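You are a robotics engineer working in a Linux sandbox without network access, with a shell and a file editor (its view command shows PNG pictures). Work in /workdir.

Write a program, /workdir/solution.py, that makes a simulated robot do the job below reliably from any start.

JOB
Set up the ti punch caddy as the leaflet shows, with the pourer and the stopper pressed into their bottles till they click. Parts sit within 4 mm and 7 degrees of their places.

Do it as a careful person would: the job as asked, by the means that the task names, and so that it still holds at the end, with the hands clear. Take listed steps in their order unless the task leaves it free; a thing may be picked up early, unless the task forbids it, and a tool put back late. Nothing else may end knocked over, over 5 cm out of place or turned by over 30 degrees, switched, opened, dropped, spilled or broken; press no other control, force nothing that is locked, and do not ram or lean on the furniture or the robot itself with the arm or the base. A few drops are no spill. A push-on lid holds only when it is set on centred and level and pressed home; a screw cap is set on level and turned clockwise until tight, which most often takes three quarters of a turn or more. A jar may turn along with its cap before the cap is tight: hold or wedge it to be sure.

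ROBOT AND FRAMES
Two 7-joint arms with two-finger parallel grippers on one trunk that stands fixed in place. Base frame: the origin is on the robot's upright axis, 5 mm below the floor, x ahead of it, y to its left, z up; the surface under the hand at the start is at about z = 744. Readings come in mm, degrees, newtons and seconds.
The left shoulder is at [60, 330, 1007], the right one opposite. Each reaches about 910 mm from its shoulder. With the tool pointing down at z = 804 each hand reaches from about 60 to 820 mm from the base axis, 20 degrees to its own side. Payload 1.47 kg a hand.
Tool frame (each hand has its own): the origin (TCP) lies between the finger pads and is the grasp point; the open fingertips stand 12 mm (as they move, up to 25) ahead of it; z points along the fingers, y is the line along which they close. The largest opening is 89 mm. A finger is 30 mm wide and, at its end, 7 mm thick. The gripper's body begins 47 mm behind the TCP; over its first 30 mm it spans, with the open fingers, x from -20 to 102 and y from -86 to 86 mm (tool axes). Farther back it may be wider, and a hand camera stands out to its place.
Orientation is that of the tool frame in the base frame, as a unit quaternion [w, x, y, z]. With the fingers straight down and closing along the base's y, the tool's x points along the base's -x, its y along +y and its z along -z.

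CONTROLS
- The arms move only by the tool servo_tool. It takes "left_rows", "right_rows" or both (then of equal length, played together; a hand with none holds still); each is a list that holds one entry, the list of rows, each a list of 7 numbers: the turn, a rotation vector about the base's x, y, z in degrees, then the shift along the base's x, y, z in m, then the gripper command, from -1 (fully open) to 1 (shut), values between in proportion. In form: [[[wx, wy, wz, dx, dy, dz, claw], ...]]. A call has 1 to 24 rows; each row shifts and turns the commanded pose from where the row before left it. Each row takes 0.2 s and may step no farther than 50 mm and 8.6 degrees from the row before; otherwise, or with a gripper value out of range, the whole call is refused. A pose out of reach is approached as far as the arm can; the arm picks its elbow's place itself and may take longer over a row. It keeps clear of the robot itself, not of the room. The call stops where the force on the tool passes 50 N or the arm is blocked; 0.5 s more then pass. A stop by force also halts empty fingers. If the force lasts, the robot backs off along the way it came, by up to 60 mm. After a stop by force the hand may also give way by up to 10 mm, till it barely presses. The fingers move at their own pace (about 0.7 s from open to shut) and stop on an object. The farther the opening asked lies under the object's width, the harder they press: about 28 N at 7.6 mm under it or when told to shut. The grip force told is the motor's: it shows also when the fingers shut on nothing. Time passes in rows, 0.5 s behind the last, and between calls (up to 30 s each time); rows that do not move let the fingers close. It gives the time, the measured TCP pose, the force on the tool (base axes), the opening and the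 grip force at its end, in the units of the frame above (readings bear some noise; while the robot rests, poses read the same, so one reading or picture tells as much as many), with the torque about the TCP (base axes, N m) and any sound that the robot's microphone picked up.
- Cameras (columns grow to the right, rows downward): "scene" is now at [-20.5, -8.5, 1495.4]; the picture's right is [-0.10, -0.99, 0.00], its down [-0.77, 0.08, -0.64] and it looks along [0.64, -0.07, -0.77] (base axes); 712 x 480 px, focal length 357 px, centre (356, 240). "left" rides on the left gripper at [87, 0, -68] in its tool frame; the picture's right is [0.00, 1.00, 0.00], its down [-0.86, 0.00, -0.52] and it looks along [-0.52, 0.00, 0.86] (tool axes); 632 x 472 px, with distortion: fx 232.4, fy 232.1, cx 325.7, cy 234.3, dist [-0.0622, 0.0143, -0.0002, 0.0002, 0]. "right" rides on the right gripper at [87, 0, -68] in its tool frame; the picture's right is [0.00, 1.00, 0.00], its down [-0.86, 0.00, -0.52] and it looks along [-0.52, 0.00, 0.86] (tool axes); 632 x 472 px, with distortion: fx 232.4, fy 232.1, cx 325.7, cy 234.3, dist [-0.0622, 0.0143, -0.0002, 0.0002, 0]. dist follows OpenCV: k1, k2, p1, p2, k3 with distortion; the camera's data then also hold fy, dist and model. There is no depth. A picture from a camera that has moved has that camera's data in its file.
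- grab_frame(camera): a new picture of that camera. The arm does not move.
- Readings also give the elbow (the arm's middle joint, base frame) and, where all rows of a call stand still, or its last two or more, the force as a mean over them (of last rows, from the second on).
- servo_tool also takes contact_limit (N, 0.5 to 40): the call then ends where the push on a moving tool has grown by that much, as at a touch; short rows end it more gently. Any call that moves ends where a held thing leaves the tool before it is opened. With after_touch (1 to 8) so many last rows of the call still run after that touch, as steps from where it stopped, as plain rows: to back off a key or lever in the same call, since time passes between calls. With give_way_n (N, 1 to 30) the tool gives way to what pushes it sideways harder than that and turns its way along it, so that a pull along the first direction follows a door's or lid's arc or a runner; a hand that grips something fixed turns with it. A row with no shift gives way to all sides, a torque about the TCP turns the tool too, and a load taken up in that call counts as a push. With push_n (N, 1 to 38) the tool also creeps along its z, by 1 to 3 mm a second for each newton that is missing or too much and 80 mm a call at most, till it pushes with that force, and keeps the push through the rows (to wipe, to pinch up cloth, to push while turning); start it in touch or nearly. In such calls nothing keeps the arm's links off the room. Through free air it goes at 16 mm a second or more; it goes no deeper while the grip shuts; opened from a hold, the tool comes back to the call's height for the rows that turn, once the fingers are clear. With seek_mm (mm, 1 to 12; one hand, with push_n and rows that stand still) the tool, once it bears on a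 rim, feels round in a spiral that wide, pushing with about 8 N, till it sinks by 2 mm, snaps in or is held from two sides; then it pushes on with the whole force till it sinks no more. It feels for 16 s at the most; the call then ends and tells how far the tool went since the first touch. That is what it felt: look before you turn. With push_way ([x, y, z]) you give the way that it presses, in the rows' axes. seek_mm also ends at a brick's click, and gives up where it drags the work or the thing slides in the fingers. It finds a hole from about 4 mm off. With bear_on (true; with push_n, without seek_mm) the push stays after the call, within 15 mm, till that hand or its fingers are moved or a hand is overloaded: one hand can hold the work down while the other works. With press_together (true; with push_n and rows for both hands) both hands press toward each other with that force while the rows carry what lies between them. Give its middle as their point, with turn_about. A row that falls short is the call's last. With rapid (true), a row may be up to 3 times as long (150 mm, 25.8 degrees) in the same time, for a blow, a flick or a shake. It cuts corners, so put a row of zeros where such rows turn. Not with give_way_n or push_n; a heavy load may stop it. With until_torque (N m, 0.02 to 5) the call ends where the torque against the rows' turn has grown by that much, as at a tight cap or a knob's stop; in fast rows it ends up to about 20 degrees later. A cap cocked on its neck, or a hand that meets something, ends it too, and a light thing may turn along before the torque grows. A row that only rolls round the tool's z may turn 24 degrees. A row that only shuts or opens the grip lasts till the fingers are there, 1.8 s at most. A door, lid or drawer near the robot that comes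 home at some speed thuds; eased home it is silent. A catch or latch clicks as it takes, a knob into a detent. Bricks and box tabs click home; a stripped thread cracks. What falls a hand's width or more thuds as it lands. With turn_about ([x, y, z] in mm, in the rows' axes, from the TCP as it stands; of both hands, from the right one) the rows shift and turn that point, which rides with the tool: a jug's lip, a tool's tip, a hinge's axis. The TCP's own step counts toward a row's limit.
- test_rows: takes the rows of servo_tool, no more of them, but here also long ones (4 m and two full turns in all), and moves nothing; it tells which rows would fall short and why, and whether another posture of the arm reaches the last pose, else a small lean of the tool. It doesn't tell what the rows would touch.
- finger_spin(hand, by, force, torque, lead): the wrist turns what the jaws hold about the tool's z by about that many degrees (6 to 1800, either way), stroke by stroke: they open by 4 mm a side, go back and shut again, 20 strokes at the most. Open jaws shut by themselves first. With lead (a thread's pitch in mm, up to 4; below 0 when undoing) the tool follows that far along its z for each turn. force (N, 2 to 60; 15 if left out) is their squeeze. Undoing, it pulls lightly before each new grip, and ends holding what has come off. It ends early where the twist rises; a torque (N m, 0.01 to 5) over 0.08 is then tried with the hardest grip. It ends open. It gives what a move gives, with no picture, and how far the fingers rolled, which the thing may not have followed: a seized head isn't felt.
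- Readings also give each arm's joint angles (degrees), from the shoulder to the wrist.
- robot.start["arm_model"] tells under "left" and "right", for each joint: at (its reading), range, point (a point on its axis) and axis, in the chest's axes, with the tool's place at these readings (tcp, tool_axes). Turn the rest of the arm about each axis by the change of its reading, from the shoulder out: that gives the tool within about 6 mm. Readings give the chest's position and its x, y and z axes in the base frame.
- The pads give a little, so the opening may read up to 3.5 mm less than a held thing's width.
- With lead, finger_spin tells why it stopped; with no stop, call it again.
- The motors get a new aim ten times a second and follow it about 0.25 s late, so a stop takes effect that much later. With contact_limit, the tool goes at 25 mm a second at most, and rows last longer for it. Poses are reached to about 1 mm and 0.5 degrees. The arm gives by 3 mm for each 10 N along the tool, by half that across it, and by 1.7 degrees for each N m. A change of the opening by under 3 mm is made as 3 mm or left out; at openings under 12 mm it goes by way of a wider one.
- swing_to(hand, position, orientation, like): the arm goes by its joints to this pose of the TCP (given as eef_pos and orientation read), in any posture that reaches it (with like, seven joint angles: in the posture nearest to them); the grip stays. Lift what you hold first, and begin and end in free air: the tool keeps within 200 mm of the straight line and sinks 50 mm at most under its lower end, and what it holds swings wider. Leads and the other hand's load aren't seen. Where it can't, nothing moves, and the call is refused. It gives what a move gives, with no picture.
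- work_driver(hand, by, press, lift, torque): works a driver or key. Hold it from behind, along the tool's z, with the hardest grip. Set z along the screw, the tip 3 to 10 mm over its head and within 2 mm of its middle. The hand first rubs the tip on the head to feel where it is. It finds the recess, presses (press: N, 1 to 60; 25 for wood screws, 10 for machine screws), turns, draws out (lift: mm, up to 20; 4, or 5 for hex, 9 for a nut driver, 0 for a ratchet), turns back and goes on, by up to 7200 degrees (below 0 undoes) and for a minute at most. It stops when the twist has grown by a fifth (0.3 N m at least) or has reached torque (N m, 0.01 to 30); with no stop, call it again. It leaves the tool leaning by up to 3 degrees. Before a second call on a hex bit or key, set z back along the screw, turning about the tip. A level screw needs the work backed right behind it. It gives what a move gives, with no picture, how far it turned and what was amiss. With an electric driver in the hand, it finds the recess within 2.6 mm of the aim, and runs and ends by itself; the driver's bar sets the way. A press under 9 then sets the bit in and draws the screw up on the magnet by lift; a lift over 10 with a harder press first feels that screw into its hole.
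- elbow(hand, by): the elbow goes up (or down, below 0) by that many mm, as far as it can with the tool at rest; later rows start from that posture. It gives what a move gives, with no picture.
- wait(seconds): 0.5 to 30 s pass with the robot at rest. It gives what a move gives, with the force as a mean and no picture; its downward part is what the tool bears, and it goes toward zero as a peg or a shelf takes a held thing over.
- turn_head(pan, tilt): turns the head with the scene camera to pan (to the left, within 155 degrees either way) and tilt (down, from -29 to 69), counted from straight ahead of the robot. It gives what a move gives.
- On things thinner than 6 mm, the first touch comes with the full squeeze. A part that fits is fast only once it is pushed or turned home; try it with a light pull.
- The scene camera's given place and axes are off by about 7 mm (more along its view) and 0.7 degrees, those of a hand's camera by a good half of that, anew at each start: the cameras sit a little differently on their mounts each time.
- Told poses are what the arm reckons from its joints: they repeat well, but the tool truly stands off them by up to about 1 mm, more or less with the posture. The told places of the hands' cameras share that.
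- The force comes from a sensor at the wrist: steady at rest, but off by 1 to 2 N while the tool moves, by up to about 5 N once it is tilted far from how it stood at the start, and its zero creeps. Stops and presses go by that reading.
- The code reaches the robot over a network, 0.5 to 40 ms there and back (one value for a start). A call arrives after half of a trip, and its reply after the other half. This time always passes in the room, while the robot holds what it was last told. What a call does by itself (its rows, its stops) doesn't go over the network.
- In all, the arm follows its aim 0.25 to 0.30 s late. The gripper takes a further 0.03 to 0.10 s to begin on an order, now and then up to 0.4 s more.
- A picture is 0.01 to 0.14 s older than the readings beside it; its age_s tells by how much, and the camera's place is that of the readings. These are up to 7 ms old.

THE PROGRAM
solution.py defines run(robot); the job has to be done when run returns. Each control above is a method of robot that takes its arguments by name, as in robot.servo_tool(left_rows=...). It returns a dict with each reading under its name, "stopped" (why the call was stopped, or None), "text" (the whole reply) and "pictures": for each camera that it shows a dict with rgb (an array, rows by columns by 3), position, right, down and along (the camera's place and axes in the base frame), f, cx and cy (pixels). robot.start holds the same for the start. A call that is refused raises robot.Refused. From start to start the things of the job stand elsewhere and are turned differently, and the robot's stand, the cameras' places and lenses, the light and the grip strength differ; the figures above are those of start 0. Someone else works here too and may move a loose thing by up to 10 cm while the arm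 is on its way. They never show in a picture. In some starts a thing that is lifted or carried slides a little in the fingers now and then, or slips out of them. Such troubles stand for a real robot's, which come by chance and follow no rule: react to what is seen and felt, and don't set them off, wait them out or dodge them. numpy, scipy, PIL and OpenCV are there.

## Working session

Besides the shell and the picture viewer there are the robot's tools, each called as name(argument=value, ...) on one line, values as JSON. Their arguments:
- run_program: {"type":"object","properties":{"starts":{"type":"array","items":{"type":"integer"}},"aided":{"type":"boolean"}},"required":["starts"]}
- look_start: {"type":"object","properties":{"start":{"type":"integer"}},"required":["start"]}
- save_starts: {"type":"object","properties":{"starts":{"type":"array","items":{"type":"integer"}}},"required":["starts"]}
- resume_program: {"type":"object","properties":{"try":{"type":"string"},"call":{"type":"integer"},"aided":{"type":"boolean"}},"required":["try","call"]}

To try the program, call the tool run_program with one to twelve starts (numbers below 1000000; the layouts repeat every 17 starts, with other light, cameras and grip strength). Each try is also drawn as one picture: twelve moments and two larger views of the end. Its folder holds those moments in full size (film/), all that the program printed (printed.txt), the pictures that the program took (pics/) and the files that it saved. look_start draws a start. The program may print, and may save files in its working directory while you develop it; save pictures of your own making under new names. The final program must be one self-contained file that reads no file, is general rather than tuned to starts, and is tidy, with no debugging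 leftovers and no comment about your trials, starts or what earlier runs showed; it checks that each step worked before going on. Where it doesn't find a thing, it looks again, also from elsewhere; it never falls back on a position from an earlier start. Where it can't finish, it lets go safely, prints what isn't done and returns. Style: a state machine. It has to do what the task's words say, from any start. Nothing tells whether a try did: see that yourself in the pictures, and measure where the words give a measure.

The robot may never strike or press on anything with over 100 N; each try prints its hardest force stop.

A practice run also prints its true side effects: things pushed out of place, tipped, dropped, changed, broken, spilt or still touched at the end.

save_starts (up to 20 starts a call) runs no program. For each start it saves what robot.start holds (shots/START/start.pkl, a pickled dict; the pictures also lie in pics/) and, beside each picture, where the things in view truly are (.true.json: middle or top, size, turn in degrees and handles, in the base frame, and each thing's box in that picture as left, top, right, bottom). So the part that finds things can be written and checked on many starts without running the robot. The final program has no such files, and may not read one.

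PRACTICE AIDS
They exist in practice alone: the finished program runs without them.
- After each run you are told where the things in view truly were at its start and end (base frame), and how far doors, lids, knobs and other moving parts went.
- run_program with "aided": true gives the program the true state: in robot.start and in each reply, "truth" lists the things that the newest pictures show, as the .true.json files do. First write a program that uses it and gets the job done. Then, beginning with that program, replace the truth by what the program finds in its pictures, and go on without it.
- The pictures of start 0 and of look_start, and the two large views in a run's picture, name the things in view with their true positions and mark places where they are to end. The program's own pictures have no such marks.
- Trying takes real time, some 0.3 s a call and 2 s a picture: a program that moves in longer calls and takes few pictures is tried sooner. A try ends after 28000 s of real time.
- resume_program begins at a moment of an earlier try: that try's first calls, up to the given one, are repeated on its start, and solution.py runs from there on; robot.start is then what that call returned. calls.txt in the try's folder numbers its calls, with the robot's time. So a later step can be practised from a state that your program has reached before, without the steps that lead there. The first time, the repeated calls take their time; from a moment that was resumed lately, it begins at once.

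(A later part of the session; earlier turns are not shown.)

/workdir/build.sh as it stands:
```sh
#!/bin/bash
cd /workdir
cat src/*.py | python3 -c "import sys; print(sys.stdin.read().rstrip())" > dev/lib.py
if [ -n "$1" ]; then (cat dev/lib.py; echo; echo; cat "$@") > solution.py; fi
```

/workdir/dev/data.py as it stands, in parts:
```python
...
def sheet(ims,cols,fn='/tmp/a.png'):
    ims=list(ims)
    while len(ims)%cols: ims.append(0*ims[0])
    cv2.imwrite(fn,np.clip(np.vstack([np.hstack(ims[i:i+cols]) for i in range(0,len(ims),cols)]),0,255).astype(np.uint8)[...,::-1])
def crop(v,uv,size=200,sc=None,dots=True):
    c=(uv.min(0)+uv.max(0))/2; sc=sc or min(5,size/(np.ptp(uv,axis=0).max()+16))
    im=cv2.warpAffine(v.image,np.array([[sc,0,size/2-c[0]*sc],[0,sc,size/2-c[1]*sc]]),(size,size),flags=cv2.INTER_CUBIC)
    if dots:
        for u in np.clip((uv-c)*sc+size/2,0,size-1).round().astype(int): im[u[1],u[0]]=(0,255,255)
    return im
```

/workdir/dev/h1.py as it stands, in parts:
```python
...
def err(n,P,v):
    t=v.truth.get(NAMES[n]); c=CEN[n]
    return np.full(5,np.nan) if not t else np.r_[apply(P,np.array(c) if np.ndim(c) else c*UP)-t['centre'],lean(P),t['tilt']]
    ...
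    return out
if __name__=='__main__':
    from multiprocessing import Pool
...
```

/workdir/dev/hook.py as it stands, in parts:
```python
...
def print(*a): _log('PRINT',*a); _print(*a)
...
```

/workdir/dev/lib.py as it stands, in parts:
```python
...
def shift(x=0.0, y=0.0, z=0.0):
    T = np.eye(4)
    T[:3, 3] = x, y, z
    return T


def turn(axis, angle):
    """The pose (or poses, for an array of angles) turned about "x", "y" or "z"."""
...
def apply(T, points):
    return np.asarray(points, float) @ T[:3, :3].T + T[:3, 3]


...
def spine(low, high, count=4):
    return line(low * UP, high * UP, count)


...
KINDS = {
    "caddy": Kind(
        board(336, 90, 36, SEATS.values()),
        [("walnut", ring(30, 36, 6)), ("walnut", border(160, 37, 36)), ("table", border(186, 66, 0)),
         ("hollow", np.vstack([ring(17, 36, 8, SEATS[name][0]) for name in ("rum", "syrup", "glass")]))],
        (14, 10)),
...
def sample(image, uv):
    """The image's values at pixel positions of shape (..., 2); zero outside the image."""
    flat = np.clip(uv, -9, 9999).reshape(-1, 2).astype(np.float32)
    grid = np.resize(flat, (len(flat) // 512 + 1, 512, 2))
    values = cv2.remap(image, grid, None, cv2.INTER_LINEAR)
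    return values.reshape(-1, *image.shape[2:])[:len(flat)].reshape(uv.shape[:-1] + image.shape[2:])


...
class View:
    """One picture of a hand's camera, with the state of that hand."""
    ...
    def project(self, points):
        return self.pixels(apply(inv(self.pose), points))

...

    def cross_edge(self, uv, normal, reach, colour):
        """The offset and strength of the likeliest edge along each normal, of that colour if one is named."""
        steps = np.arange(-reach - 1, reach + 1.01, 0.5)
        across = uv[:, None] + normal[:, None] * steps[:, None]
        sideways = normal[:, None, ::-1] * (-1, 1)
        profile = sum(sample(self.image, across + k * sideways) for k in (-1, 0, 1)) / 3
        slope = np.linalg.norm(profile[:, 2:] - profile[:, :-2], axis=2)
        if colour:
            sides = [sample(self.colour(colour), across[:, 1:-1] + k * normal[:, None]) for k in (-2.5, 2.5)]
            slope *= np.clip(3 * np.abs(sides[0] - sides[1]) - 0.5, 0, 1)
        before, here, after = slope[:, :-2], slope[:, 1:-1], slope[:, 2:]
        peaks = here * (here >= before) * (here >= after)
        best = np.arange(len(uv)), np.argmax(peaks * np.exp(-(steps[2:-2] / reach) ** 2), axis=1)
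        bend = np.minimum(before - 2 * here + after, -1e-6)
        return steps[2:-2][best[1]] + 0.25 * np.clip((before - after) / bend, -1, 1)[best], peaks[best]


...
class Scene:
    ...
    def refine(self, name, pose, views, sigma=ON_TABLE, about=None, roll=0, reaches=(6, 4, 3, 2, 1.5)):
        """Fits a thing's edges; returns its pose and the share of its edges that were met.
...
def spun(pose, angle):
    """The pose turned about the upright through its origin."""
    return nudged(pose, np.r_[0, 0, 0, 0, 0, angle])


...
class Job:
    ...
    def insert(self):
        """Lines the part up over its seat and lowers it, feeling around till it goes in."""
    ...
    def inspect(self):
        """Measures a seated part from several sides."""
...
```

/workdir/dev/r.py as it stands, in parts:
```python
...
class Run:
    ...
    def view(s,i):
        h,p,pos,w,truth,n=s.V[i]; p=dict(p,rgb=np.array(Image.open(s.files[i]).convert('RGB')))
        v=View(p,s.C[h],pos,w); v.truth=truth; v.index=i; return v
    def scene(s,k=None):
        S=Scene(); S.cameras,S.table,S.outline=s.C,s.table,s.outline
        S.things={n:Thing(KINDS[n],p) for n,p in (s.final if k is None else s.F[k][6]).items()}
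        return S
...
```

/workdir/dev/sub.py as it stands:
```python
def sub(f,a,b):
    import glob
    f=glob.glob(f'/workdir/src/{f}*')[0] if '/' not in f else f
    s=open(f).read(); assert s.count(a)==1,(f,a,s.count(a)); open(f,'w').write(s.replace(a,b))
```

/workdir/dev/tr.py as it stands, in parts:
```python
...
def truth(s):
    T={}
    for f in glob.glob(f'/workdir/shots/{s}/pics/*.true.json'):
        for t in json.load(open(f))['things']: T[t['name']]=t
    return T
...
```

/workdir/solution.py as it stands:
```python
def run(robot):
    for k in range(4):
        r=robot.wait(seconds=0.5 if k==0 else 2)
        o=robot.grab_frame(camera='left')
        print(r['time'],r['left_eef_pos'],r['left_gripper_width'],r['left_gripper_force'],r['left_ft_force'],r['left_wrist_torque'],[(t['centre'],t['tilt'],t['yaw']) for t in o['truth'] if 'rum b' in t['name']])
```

```bash
cd /workdir && ./L 12 "PLAN pourer" 9999 | grep -E "plan |PRINT|fit.* pourer \[[0-9]*\]|search pourer" | grep -vE "fit .* met 0.[01]" | head -32 | cut -c1-150; echo; ./L 7 "PLAN pourer" 9999 | grep -E "plan |PRINT|ADJUST|PRESS" | head -8 | cut -c1-150; echo; ./L 16 "PLAN syrup" 9999 | grep -E "plan |PRINT|fit.* syrup \[[0-9]*\]|search syrup" | head -20 | cut -c1-150
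```

```text
[56 82s] plan pourer left cost 4.4 w 25.6 179/-30 > 101/60 [479. -14.6 754.4] [635.4 292.3 925.2]
[66 94s] fit 33 pourer [13] d [-0.6 -0.7 0. -0. -0. 1.6] met 0.63 ev 0.26 E [ 1.1 1.2 -0.5] yaw 3 tilt 90/90
[66 94s] fit 34 pourer [13] d [-0.6 -0.7 0. -0. -0. 1.7] met 0.63 ev 0.26 E [ 1.2 1.3 -0.5] yaw 3 tilt 90/90
[66 94s] fit 35 pourer [13] d [-0.4 -0.7 0.1 0. -0. -0. ] met 0.56 ev 0.35 E [ 1.3 1.8 -0.4] yaw -179 tilt 90/90
[66 94s] search pourer [477.1 -20.5 754.4] 0.66
[66 94s] fit 36 pourer [13] d [ 1.2 5.2 -0. -0. -0. -3.5] met 0.63 ev 0.26 E [ 1.1 1.3 -0.5] yaw 3 tilt 90/90
[72 102s] fit 37 pourer [14] d [-0. 0.1 0.1 -1.7 -0. 0. ] met 0.50 ev 0.48 E [ 0.3 0.6 -0.3] yaw 3 tilt 90/90
[72 102s] fit 38 pourer [14] d [-0. 0.8 -0. -0.1 0. 0. ] met 0.56 ev 0.45 E [ 0.2 1.1 -0.3] yaw 3 tilt 90/90
[72 102s] fit 39 pourer [14] d [-0. 0. 0.1 -1.5 -0. -0. ] met 0.40 ev 0.36 E [ 0.3 0.7 -0.4] yaw 3 tilt 90/90
[72 102s] fit 40 pourer [14] d [-0.1 -1.3 0.4 13.9 0.2 0. ] met 0.78 ev 0.60 E [ 0.2 -0.9 0. ] yaw 3 tilt 90/90
[72 102s] fit 41 pourer [14] d [ 0. -0. 0.1 -1.1 -0. -0. ] met 0.39 ev 0.42 E [ 0.3 0.9 -0.5] yaw 3 tilt 90/90
[72 102s] fit 42 pourer [14] d [-0. -1.1 0. 5. 0.1 -0. ] met 0.53 ev 0.50 E [ 0.3 -0.9 0. ] yaw 3 tilt 90/90
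[72 102s] fit 43 pourer [14] d [ 0. 0. 0.1 -1.6 -0. -0. ] met 0.31 ev 0.42 E [ 0.3 1.2 -0.5] yaw -177 tilt 90/90
[72 102s] fit 44 pourer [14] d [-0. -0.2 0.3 -3.5 -0.1 -0.1] met 0.43 ev 0.54 E [ 0.2 0.3 -3.1] yaw 3 tilt 90/90
[72 102s] PRINT carry: the pourer cannot be set down with this grip
[103 137s] plan pourer left cost 4.4 w 25.6 180/-30 > 101/60 [479.6 -14.3 754.2] [636.2 292.5 924.9]
[108 149s] fit 61 pourer [23] d [-1. -0.7 0. 0. 0. 1.5] met 0.66 ev 0.23 E [0.3 0.8 0.2] yaw 2 tilt 90/90
[108 149s] fit 62 pourer [23] d [-0.5 -0.8 0.1 0. 0. 1.4] met 0.67 ev 0.23 E [0.9 0.8 0.5] yaw 2 tilt 90/90
[108 149s] fit 63 pourer [23] d [-0.4 -0.7 0.1 0. 0. -1.2] met 0.61 ev 0.29 E [0.9 1.1 0.7] yaw 180 tilt 90/90
[108 149s] search pourer [476.3 -20.1 754.4] 0.65
[108 149s] fit 64 pourer [23] d [ 2.6 5.1 0. 0. 0. -3.6] met 0.66 ev 0.23 E [0.6 0.8 0.5] yaw 2 tilt 90/90
[114 156s] fit 65 pourer [24] d [ 0. -0.7 -0.1 -4.6 -0.1 -0. ] met 0.93 ev 0.54 E [ 0.7 -0.3 -0.1] yaw 1 tilt 90/90
[114 156s] PRINT carry: the pourer cannot be set down with this grip
[145 192s] plan pourer left cost 4.4 w 25.6 -179/-30 > 101/60 [480.4 -12.7 754.1] [636.3 292.5 924.9]
[150 202s] fit 78 pourer [33] d [-0.7 -0.5 0. -0. -0. 2. ] met 0.59 ev 0.23 E [0.3 1.3 0.2] yaw 3 tilt 90/90
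[150 202s] search pourer [457.6 -10.9 754.4] 0.64
[150 202s] fit 79 pourer [33] d [ 5.9 -0.9 -0. 0. -0. -6.5] met 0.39 ev 0.38 E [-58.4 -3.8 0.5] yaw -162 tilt 90/90
[150 202s] fit 80 pourer [33] d [-0.1 -0.6 0. 0. 0. 2. ] met 0.59 ev 0.25 E [1. 1.2 0.5] yaw 3 tilt 90/90
[150 202s] fit 81 pourer [33] d [-0. -0.5 0. 0. -0. 0.8] met 0.54 ev 0.25 E [1. 2. 0.6] yaw -178 tilt 90/90
[150 202s] search pourer [457.6 -10.9 754.4] 0.64
[150 202s] fit 82 pourer [33] d [ 5.9 -0.9 -0. 0. -0. -6.5] met 0.39 ev 0.38 E [-58.4 -3.8 0.5] yaw -162 tilt 90/90
[150 202s] PRINT reach: the pourer is no longer there

[57 79s] plan pourer right cost 11.7 w 13.8 2/15 > 0/15 [583.8 -87.2 744. ] [ 695. -360. 744.]
[63 92s] plan pourer right cost 7.4 w 13.8 1/0 > 105/0 [582. -88.6 744. ] [461.3 135.2 744. ]
[66 98s] plan pourer left cost 11.2 w 13.8 1/0 > -75/0 [582.5 -88.7 743.9] [458.7 144.8 744. ]
[72 110s] plan pourer right cost 7.3 w 13.8 1/0 > 105/0 [582. -89.4 744.1] [461.3 135.2 744. ]
[77 120s] plan pourer left cost 11.2 w 13.8 1/0 > -75/0 [582.1 -88.7 743.9] [458.7 144.8 744. ]
[82 132s] plan pourer right cost 7.3 w 13.8 1/0 > 105/0 [581.9 -89.3 744.1] [461.3 135.2 744. ]
[87 143s] plan pourer left cost 11.2 w 13.8 1/0 > -75/0 [582.1 -88.8 743.9] [458.7 144.8 744. ]
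[92 154s] plan pourer right cost 7.3 w 13.8 1/0 > 105/0 [582. -89.4 744.1] [461.3 135.2 744. ]

[191 272s] plan syrup right cost 3.1 w 22.2 15/0 > 15/0 [ 518.9 -361.3 740.8] [640. 40. 740.7]
[195 283s] fit 64 syrup [32] d [-0.2 0.1 -0. -0. -0. -0. ] met 0.88 ev 0.34 E [ 0.7 -0.2 0.3] yaw -6 tilt 0/0
[195 283s] fit 65 syrup [32] d [-0.2 0.1 -0. -0. -0. -0. ] met 0.89 ev 0.34 E [ 0.7 -0.2 0.2] yaw -6 tilt 0/0
[201 290s] fit 66 syrup [33] d [-0. 0.1 -0. 0. -0. -0. ] met 0.83 ev 0.47 E [ 1.3 0.6 -0.4] yaw -6 tilt 0/0
[205 294s] fit 67 syrup [34] d [-0.1 -0.2 0. -0. 0. -0. ] met 0.77 ev 0.49 E [-0.2 -0.2 0.1] yaw -11 tilt 0/0
[212 300s] fit 68 syrup [35] d [ 0.2 0.1 -0.1 -0. 0. -0. ] met 0.74 ev 0.16 E [0.9 0.1 0.2] yaw -11 tilt 0/0
[212 300s] search syrup [458. 81.7 761.6] 0.45
[212 300s] PRINT release: the syrup did not stay where it was laid
[254 351s] plan pourer left cost 0.1 w 25.6 -165/-15 > -169/-15 [604. 427.7 925. ] [604.7 427.9 924. ]
[284 382s] plan syrup left cost 0.1 w 22.2 -0/0 > -23/0 [642.1 40.9 740.2] [632.9 358.4 758.7]
[293 394s] fit 93 syrup [51] d [-1.7 -0.4 -0. 0. 0. -0. ] met 0.69 ev 0.25 E [ 0.4 0.6 -0.3] yaw -11 tilt 0/0
[293 394s] fit 94 syrup [51] d [-1.5 -0.4 -0.1 0. 0. -0. ] met 0.69 ev 0.24 E [0.6 0.6 0.2] yaw -11 tilt 0/0
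[293 394s] search syrup [445.7 34.8 761.6] 0.45
[293 394s] PRINT reach: the syrup is no longer there
[329 429s] plan syrup left cost 0.1 w 22.2 -0/0 > -23/0 [642.2 40.9 740.2] [633. 358.4 758.7]
[335 439s] fit 112 syrup [63] d [-1.8 -0.3 -0. 0. 0. -0. ] met 0.70 ev 0.28 E [ 0.4 0.6 -0.3] yaw -11 tilt 0/0
[335 439s] fit 113 syrup [63] d [-1.6 -0.3 -0.1 0. 0. -0. ] met 0.70 ev 0.28 E [0.5 0.6 0.2] yaw -11 tilt 0/0
[335 439s] search syrup [466. -14.3 761.6] 0.45
[335 439s] PRINT reach: the syrup is no longer there
[373 479s] plan syrup left cost 0.1 w 22.2 -0/0 > -23/0 [642. 41. 740.2] [632.9 358.5 758.8]
```

```bash
cd /workdir && ./L 7 "PLAN pourer" 9999 | awk '/PRESS/{exit}{print}' | grep -E "plan |PRINT|ADJUST|fit.* pourer \[[0-9]*\]|search pourer|INSPECT" | cut -c1-140 | sed -n '1,14p'; ./L 7 "PLAN pourer" 9999 | awk '/PRESS/{exit}{print}' | grep -E "plan |\] [A-Z]+ " | cut -c1-140 | tail -22 | tr '\n' '|'; cd dev; python3 r.py 025_start12:33,78 025_start7:$(cd ..; ./L 7 "PLAN pourer" 9999 | grep -E "fit.* pourer \[[0-9]*\]" | head -8 | awk '{print $4}' | paste -sd,)
```

```text
[57 79s] plan pourer right cost 11.7 w 13.8 2/15 > 0/15 [583.8 -87.2 744. ] [ 695. -360. 744.]
[63 92s] fit 33 pourer [13] d [-2.3 -1.3 -0.1 0. -0. 0.3] met 0.49 ev 0.92 E [ 0.2 1. -0.1] yaw 2 tilt 90/90
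[63 92s] fit 34 pourer [13] d [-1.8 -1.4 -0. 0. -0. -1.2] met 0.62 ev 0.87 E [0.7 1.4 0.1] yaw -180 tilt 90/90
[63 92s] plan pourer right cost 7.4 w 13.8 1/0 > 105/0 [582. -88.6 744. ] [461.3 135.2 744. ]
[66 98s] fit 35 pourer [14] d [ 0.6 -0.1 -0. -0. -0. -0.1] met 0.61 ev 0.78 E [1.4 1.3 0.1] yaw -180 tilt 90/90
[66 98s] fit 36 pourer [14] d [ 0.4 -0.1 -0.1 -0. -0. -0.1] met 0.82 ev 0.84 E [ 1.2 0.1 -0. ] yaw 0 tilt 90/90
[66 98s] plan pourer left cost 11.2 w 13.8 1/0 > -75/0 [582.5 -88.7 743.9] [458.7 144.8 744. ]
[72 110s] fit 37 pourer [15] d [-0.5 -0.1 0. -0. 0. 2.8] met 0.48 ev 0.80 E [0.6 1. 0.1] yaw 3 tilt 90/90
[72 110s] fit 38 pourer [15] d [-0.4 -0.7 0.1 -0. -0. -0.3] met 0.68 ev 0.78 E [0.7 0.5 0.2] yaw 180 tilt 90/90
[72 110s] plan pourer right cost 7.3 w 13.8 1/0 > 105/0 [582. -89.4 744.1] [461.3 135.2 744. ]
[77 120s] fit 39 pourer [16] d [ 0.2 0.7 -0. 0. -0. 0.4] met 0.66 ev 0.78 E [0.9 1.3 0.1] yaw -180 tilt 90/90
[77 120s] fit 40 pourer [16] d [ 0. 0.7 -0. 0. -0. 0.4] met 0.85 ev 0.84 E [ 0.8 0.2 -0. ] yaw 0 tilt 90/90
[77 120s] plan pourer left cost 11.2 w 13.8 1/0 > -75/0 [582.1 -88.7 743.9] [458.7 144.8 744. ]
[82 132s] fit 41 pourer [17] d [-0.1 -0.1 0.1 -0. 0. 2.6] met 0.45 ev 0.81 E [0.6 1.1 0.1] yaw 3 tilt 90/90
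[142 267s] REACH pourer|[147 278s] PLAN pourer|[147 278s] plan pourer left cost 11.2 w 13.8 1/0 > -75/0 [582.4 -89. 743.9] [458.7 144.8 744. ]|[147 278s] REACH pourer|[152 289s] GRASP pourer|[155 295s] LIFT pourer|[158 298s] CARRY pourer|[159 300s] LAY pourer|[163 305s] RELEASE pourer|[168 309s] PLAN pourer|[168 309s] plan pourer right cost 4.4 w 25.6 104/0 > 82/-90 [459.9 144.4 743.9] [713.1 177.9 915.1]|[168 309s] REACH pourer|[174 318s] GRASP pourer|[177 323s] LIFT pourer|[180 326s] CARRY pourer|[181 326s] REFUSED it found no way there; nothing moved [21.9 54.8 7.7 53.2 54.4 75.7 13. ] [612. 150.4 960.8]|[183 335s] INSERT pourer|[187 339s] RELEASE pourer|[190 344s] INSPECT pourer|[206 363s] PLAN pourer|[206 363s] plan pourer right cost 4.4 w 25.6 82/-90 > 82/-90 [712.7 178.2 915.7] [712.3 178.2 915.1]|[206 363s] CHOOSE pourer|
```

View /tmp/a.png

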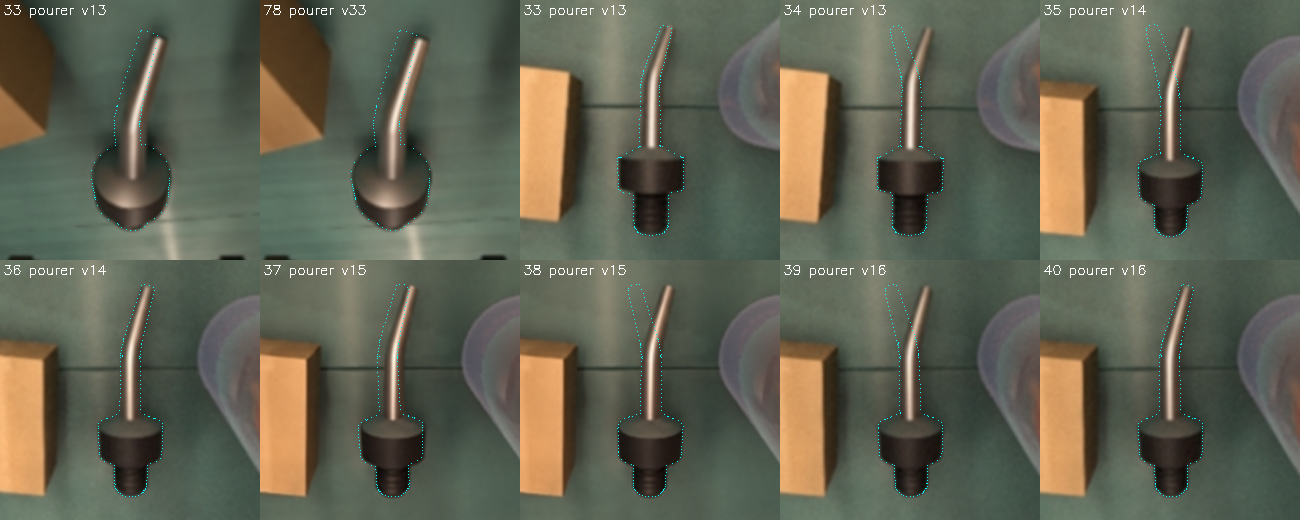

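```bash
cd /workdir/dev && cat > g1.py <<'EOF'
from h1 import *
import lib, inspect, textwrap
SRC=textwrap.dedent(inspect.getsource(View.cross_edge))
VAR={'now':'peaks','sqrt':'np.sqrt(peaks)','cap25':'np.minimum(peaks,25)','cap14':'np.minimum(peaks,14)','sat':'peaks/(peaks+12)'}
def setv(n):
    d={}; exec(SRC.replace('np.argmax(peaks *','np.argmax('+VAR[n]+' *'),lib.__dict__,d); View.cross_edge=d['cross_edge']
def job(d):
    R=Run(d.split('/')[-1]); out=[]; seen=set()
    for k,f in enumerate(R.F):
        key=(f[0],tuple(f[2]))
        if key in seen or f[0] in('leaflet','block') or len(f[2])>4: continue
        seen.add(key); vs=[R.view(i) for i in f[2]]; e0=err(f[0],f[1],vs[-1])
        if not np.abs(e0[:3]).max()<5: continue
        S=R.scene(k); r=[]
        for n in VAR:
            setv(n); P,m=S.refine(f[0],f[1],vs,*f[3],**f[4]); r.append((m,np.linalg.norm(err(f[0],P,vs[-1])[:2])))
        out.append((f[0],r))
    return out
if __name__=='__main__':
    from multiprocessing import Pool
    A=sum(Pool(2).map(job,sorted(glob.glob('/workdir/runs/02[45]*')),1),[])
    np.set_printoptions(precision=2,linewidth=200); print(list(VAR))
    for n in KINDS:
        E=np.array([a[1] for a in A if a[0]==n])
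        if len(E): print(n,len(E),'met',E[...,0].mean(0),'p10',np.percentile(E[...,0],10,axis=0),'err',E[...,1].mean(0),'best of now/cap14 p10',np.percentile(E[:,[0,3],0].max(1),10).round(2))
EOF
time python3 g1.py
```

```text
['now', 'sqrt', 'cap25', 'cap14', 'sat']
caddy 49 met [0.83 0.83 0.83 0.83 0.83] p10 [0.72 0.71 0.72 0.72 0.7 ] err [1.09 1.08 1.1  1.14 1.08] best of now/cap14 p10 0.73
rum 205 met [0.79 0.79 0.79 0.79 0.79] p10 [0. 0. 0. 0. 0.] err [1.22 1.22 1.23 1.23 1.23] best of now/cap14 p10 0.0
syrup 229 met [0.77 0.77 0.77 0.77 0.77] p10 [0.63 0.65 0.64 0.65 0.65] err [1.25 1.24 1.24 1.24 1.24] best of now/cap14 p10 0.65
lime 34 met [0.69 0.69 0.7  0.68 0.69] p10 [0.42 0.42 0.42 0.42 0.42] err [1.21 1.21 1.21 1.27 1.21] best of now/cap14 p10 0.42
stopper 66 met [0.94 0.94 0.94 0.94 0.94] p10 [0.84 0.85 0.85 0.86 0.85] err [1.22 1.21 1.22 1.21 1.22] best of now/cap14 p10 0.86
pourer 150 met [0.77 0.79 0.8  0.8  0.8 ] p10 [0.58 0.61 0.63 0.61 0.63] err [1.07 1.04 1.   1.   1.02] best of now/cap14 p10 0.63
stick 61 met [0.74 0.74 0.74 0.74 0.74] p10 [0.52 0.51 0.51 0.49 0.5 ] err [1.57 1.54 1.53 1.56 1.56] best of now/cap14 p10 0.52
glass 36 met [0.93 0.94 0.93 0.94 0.93] p10 [0.84 0.85 0.86 0.86 0.85] err [1.23 1.25 1.25 1.28 1.27] best of now/cap14 p10 0.86
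real	0m39.323s
user	1m14.944s
sys	0m2.101s
```

```bash
cd /workdir && cat > /tmp/e10.py <<'EOF'
import sys; sys.path.insert(0,'dev')
from sub import sub
sub('40','''        best = np.arange(len(uv)), np.argmax(peaks * np.exp(-(steps[2:-2] / reach) ** 2), axis=1)
''','''        merit = peaks / (peaks + 12) * np.exp(-(steps[2:-2] / reach) ** 2)
        best = np.arange(len(uv)), merit.argmax(1)
''')
EOF
python3 /tmp/e10.py; ./build.sh; cd dev; cat > g2.py <<'EOF'
from h1 import *
np.set_printoptions(precision=2,linewidth=200)
for tag,ks in (('025_start7',(33,36,37,41)),('025_start12',(33,61,78))):
    R=Run(tag)
    for k in ks:
        f=R.F[k]; S=R.scene(k); vs=[R.view(i) for i in f[2]]
        print(tag,k,[np.array([S.refine(f[0],spun(f[1],a),vs,(3,3,.3,0,0,5),roll=ro,reaches=re)[1] for a in (0,-3,3)]) for re in ((6,4,3,2,1.5),(3,2,1.5)) for ro in (0,4)])
EOF
python3 g2.py
```

```text
025_start7 33 [array([0.8 , 0.8 , 0.51]), array([0.79, 0.79, 0.44]), array([0.52, 0.79, 0.42]), array([0.51, 0.79, 0.44])]
025_start7 36 [array([0.85, 0.5 , 0.52]), array([0.77, 0.6 , 0.59]), array([0.83, 0.51, 0.52]), array([0.82, 0.7 , 0.5 ])]
025_start7 37 [array([0.9 , 0.9 , 0.52]), array([0.89, 0.88, 0.53]), array([0.89, 0.9 , 0.52]), array([0.89, 0.86, 0.53])]
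025_start7 41 [array([0.92, 0.93, 0.48]), array([0.92, 0.62, 0.49]), array([0.92, 0.92, 0.47]), array([0.93, 0.85, 0.48])]
025_start12 33 [array([0.65, 0.88, 0.67]), array([0.75, 0.79, 0.54]), array([0.66, 0.86, 0.59]), array([0.75, 0.86, 0.59])]
025_start12 61 [array([0.66, 0.86, 0.66]), array([0.76, 0.88, 0.6 ]), array([0.67, 0.84, 0.55]), array([0.77, 0.85, 0.56])]
025_start12 78 [array([0.75, 0.74, 0.6 ]), array([0.82, 0.72, 0.62]), array([0.75, 0.77, 0.55]), array([0.83, 0.77, 0.53])]
```

```bash
cd /workdir/dev; cat > g3.py <<'EOF'
from h1 import *
R=Run('025_start10')
for i in range(10,28):
    t=R.V[i][4].get('small rum bottle'); print(i,t and (t['centre'],t['yaw']),end=' ')
print()
S=R.scene(); ims=[]
for i in (12,13,16,17,21,22,26,27):
    v=R.view(i); t=v.truth.get('small rum bottle')
    if t: 
        P=shift(*t['centre'])@turn('z',-128)@LYING@shift(z=-85)
        ims.append(crop(v,v.project(apply(P,spine(0,170,2))),330,sc=2.6))
        print(i,np.round(sample(np.dstack(v.tones),v.project(apply(P,np.outer((30,70,120,150,160),UP)))),1).tolist())
sheet(ims,4)
EOF
python3 g3.py | sed 's/0000[0-9]*//g; s/9999[0-9]*/9/g'
```

```text
10 ([461.0, 27.0, 770.0], -32.0) 11 ([461.0, 27.0, 770.0], -32.0) 12 ([461.0, 27.0, 770.0], -32.0) 13 ([461.0, 27.0, 770.0], -32.0) 14 ([461.0, 27.0, 770.0], -32.0) 15 ([461.0, 27.0, 770.0], -32.0) 16 ([461.0, 27.0, 770.0], -32.0) 17 ([461.0, 27.0, 770.0], -32.0) 18 ([461.0, 27.0, 770.0], -32.0) 19 ([461.0, 27.0, 770.0], -32.0) 20 ([461.0, 27.0, 770.0], -32.0) 21 ([461.0, 27.0, 770.0], -32.0) 22 ([461.0, 27.0, 770.0], -32.0) 23 ([461.0, 27.0, 770.0], -32.0) 24 ([461.0, 27.0, 770.0], -32.0) 25 ([461.0, 27.0, 770.0], -32.0) 26 ([461.0, 27.0, 770.0], -32.0) 27 ([461.0, 27.0, 770.0], -32.0) 
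12 [[0.4, -0.2, 0.69], [0.5, -0.4, 0.6], [0.2, 0.0, -0.0], [0.5, -0.5, 0.1], [0.5, -0.5, 0.1]]
13 [[0.3, -0.3, 0.6], [0.5, -0.4, 0.3], [0.1, 0.0, -0.2], [0.5, -0.5, 0.3], [0.5, -0.5, 0.2]]
16 [[0.4, -0.3, 0.69], [0.4, -0.2, 0.8], [0.2, 0.1, -0.1], [0.5, -0.69, 0.0], [0.5, -0.69, -0.2]]
17 [[0.5, -0.3, 0.4], [0.4, -0.3, 0.69], [0.3, 0.0, 0.4], [0.5, -0.69, -0.2], [0.5, -0.3, -0.4]]
21 [[0.5, -0.3, 0.69], [0.4, -0.2, 0.8], [0.1, 0.1, -0.1], [0.6, -0.69, -0.1], [0.5, -0.6, -0.2]]
22 [[0.5, -0.4, 0.4], [0.4, -0.3, 0.69], [0.3, 0.0, 0.3], [0.6, -0.8, -0.2], [0.5, -0.3, -0.3]]
26 [[0.4, -0.3, 0.69], [0.4, -0.2, 0.69], [0.2, 0.0, -0.1], [0.5, -0.6, 0.3], [0.5, -0.5, 0.2]]
27 [[0.4, -0.3, 0.6], [0.5, -0.4, 0.3], [0.1, 0.0, -0.2], [0.5, -0.5, 0.3], [0.5, -0.5, 0.2]]
```

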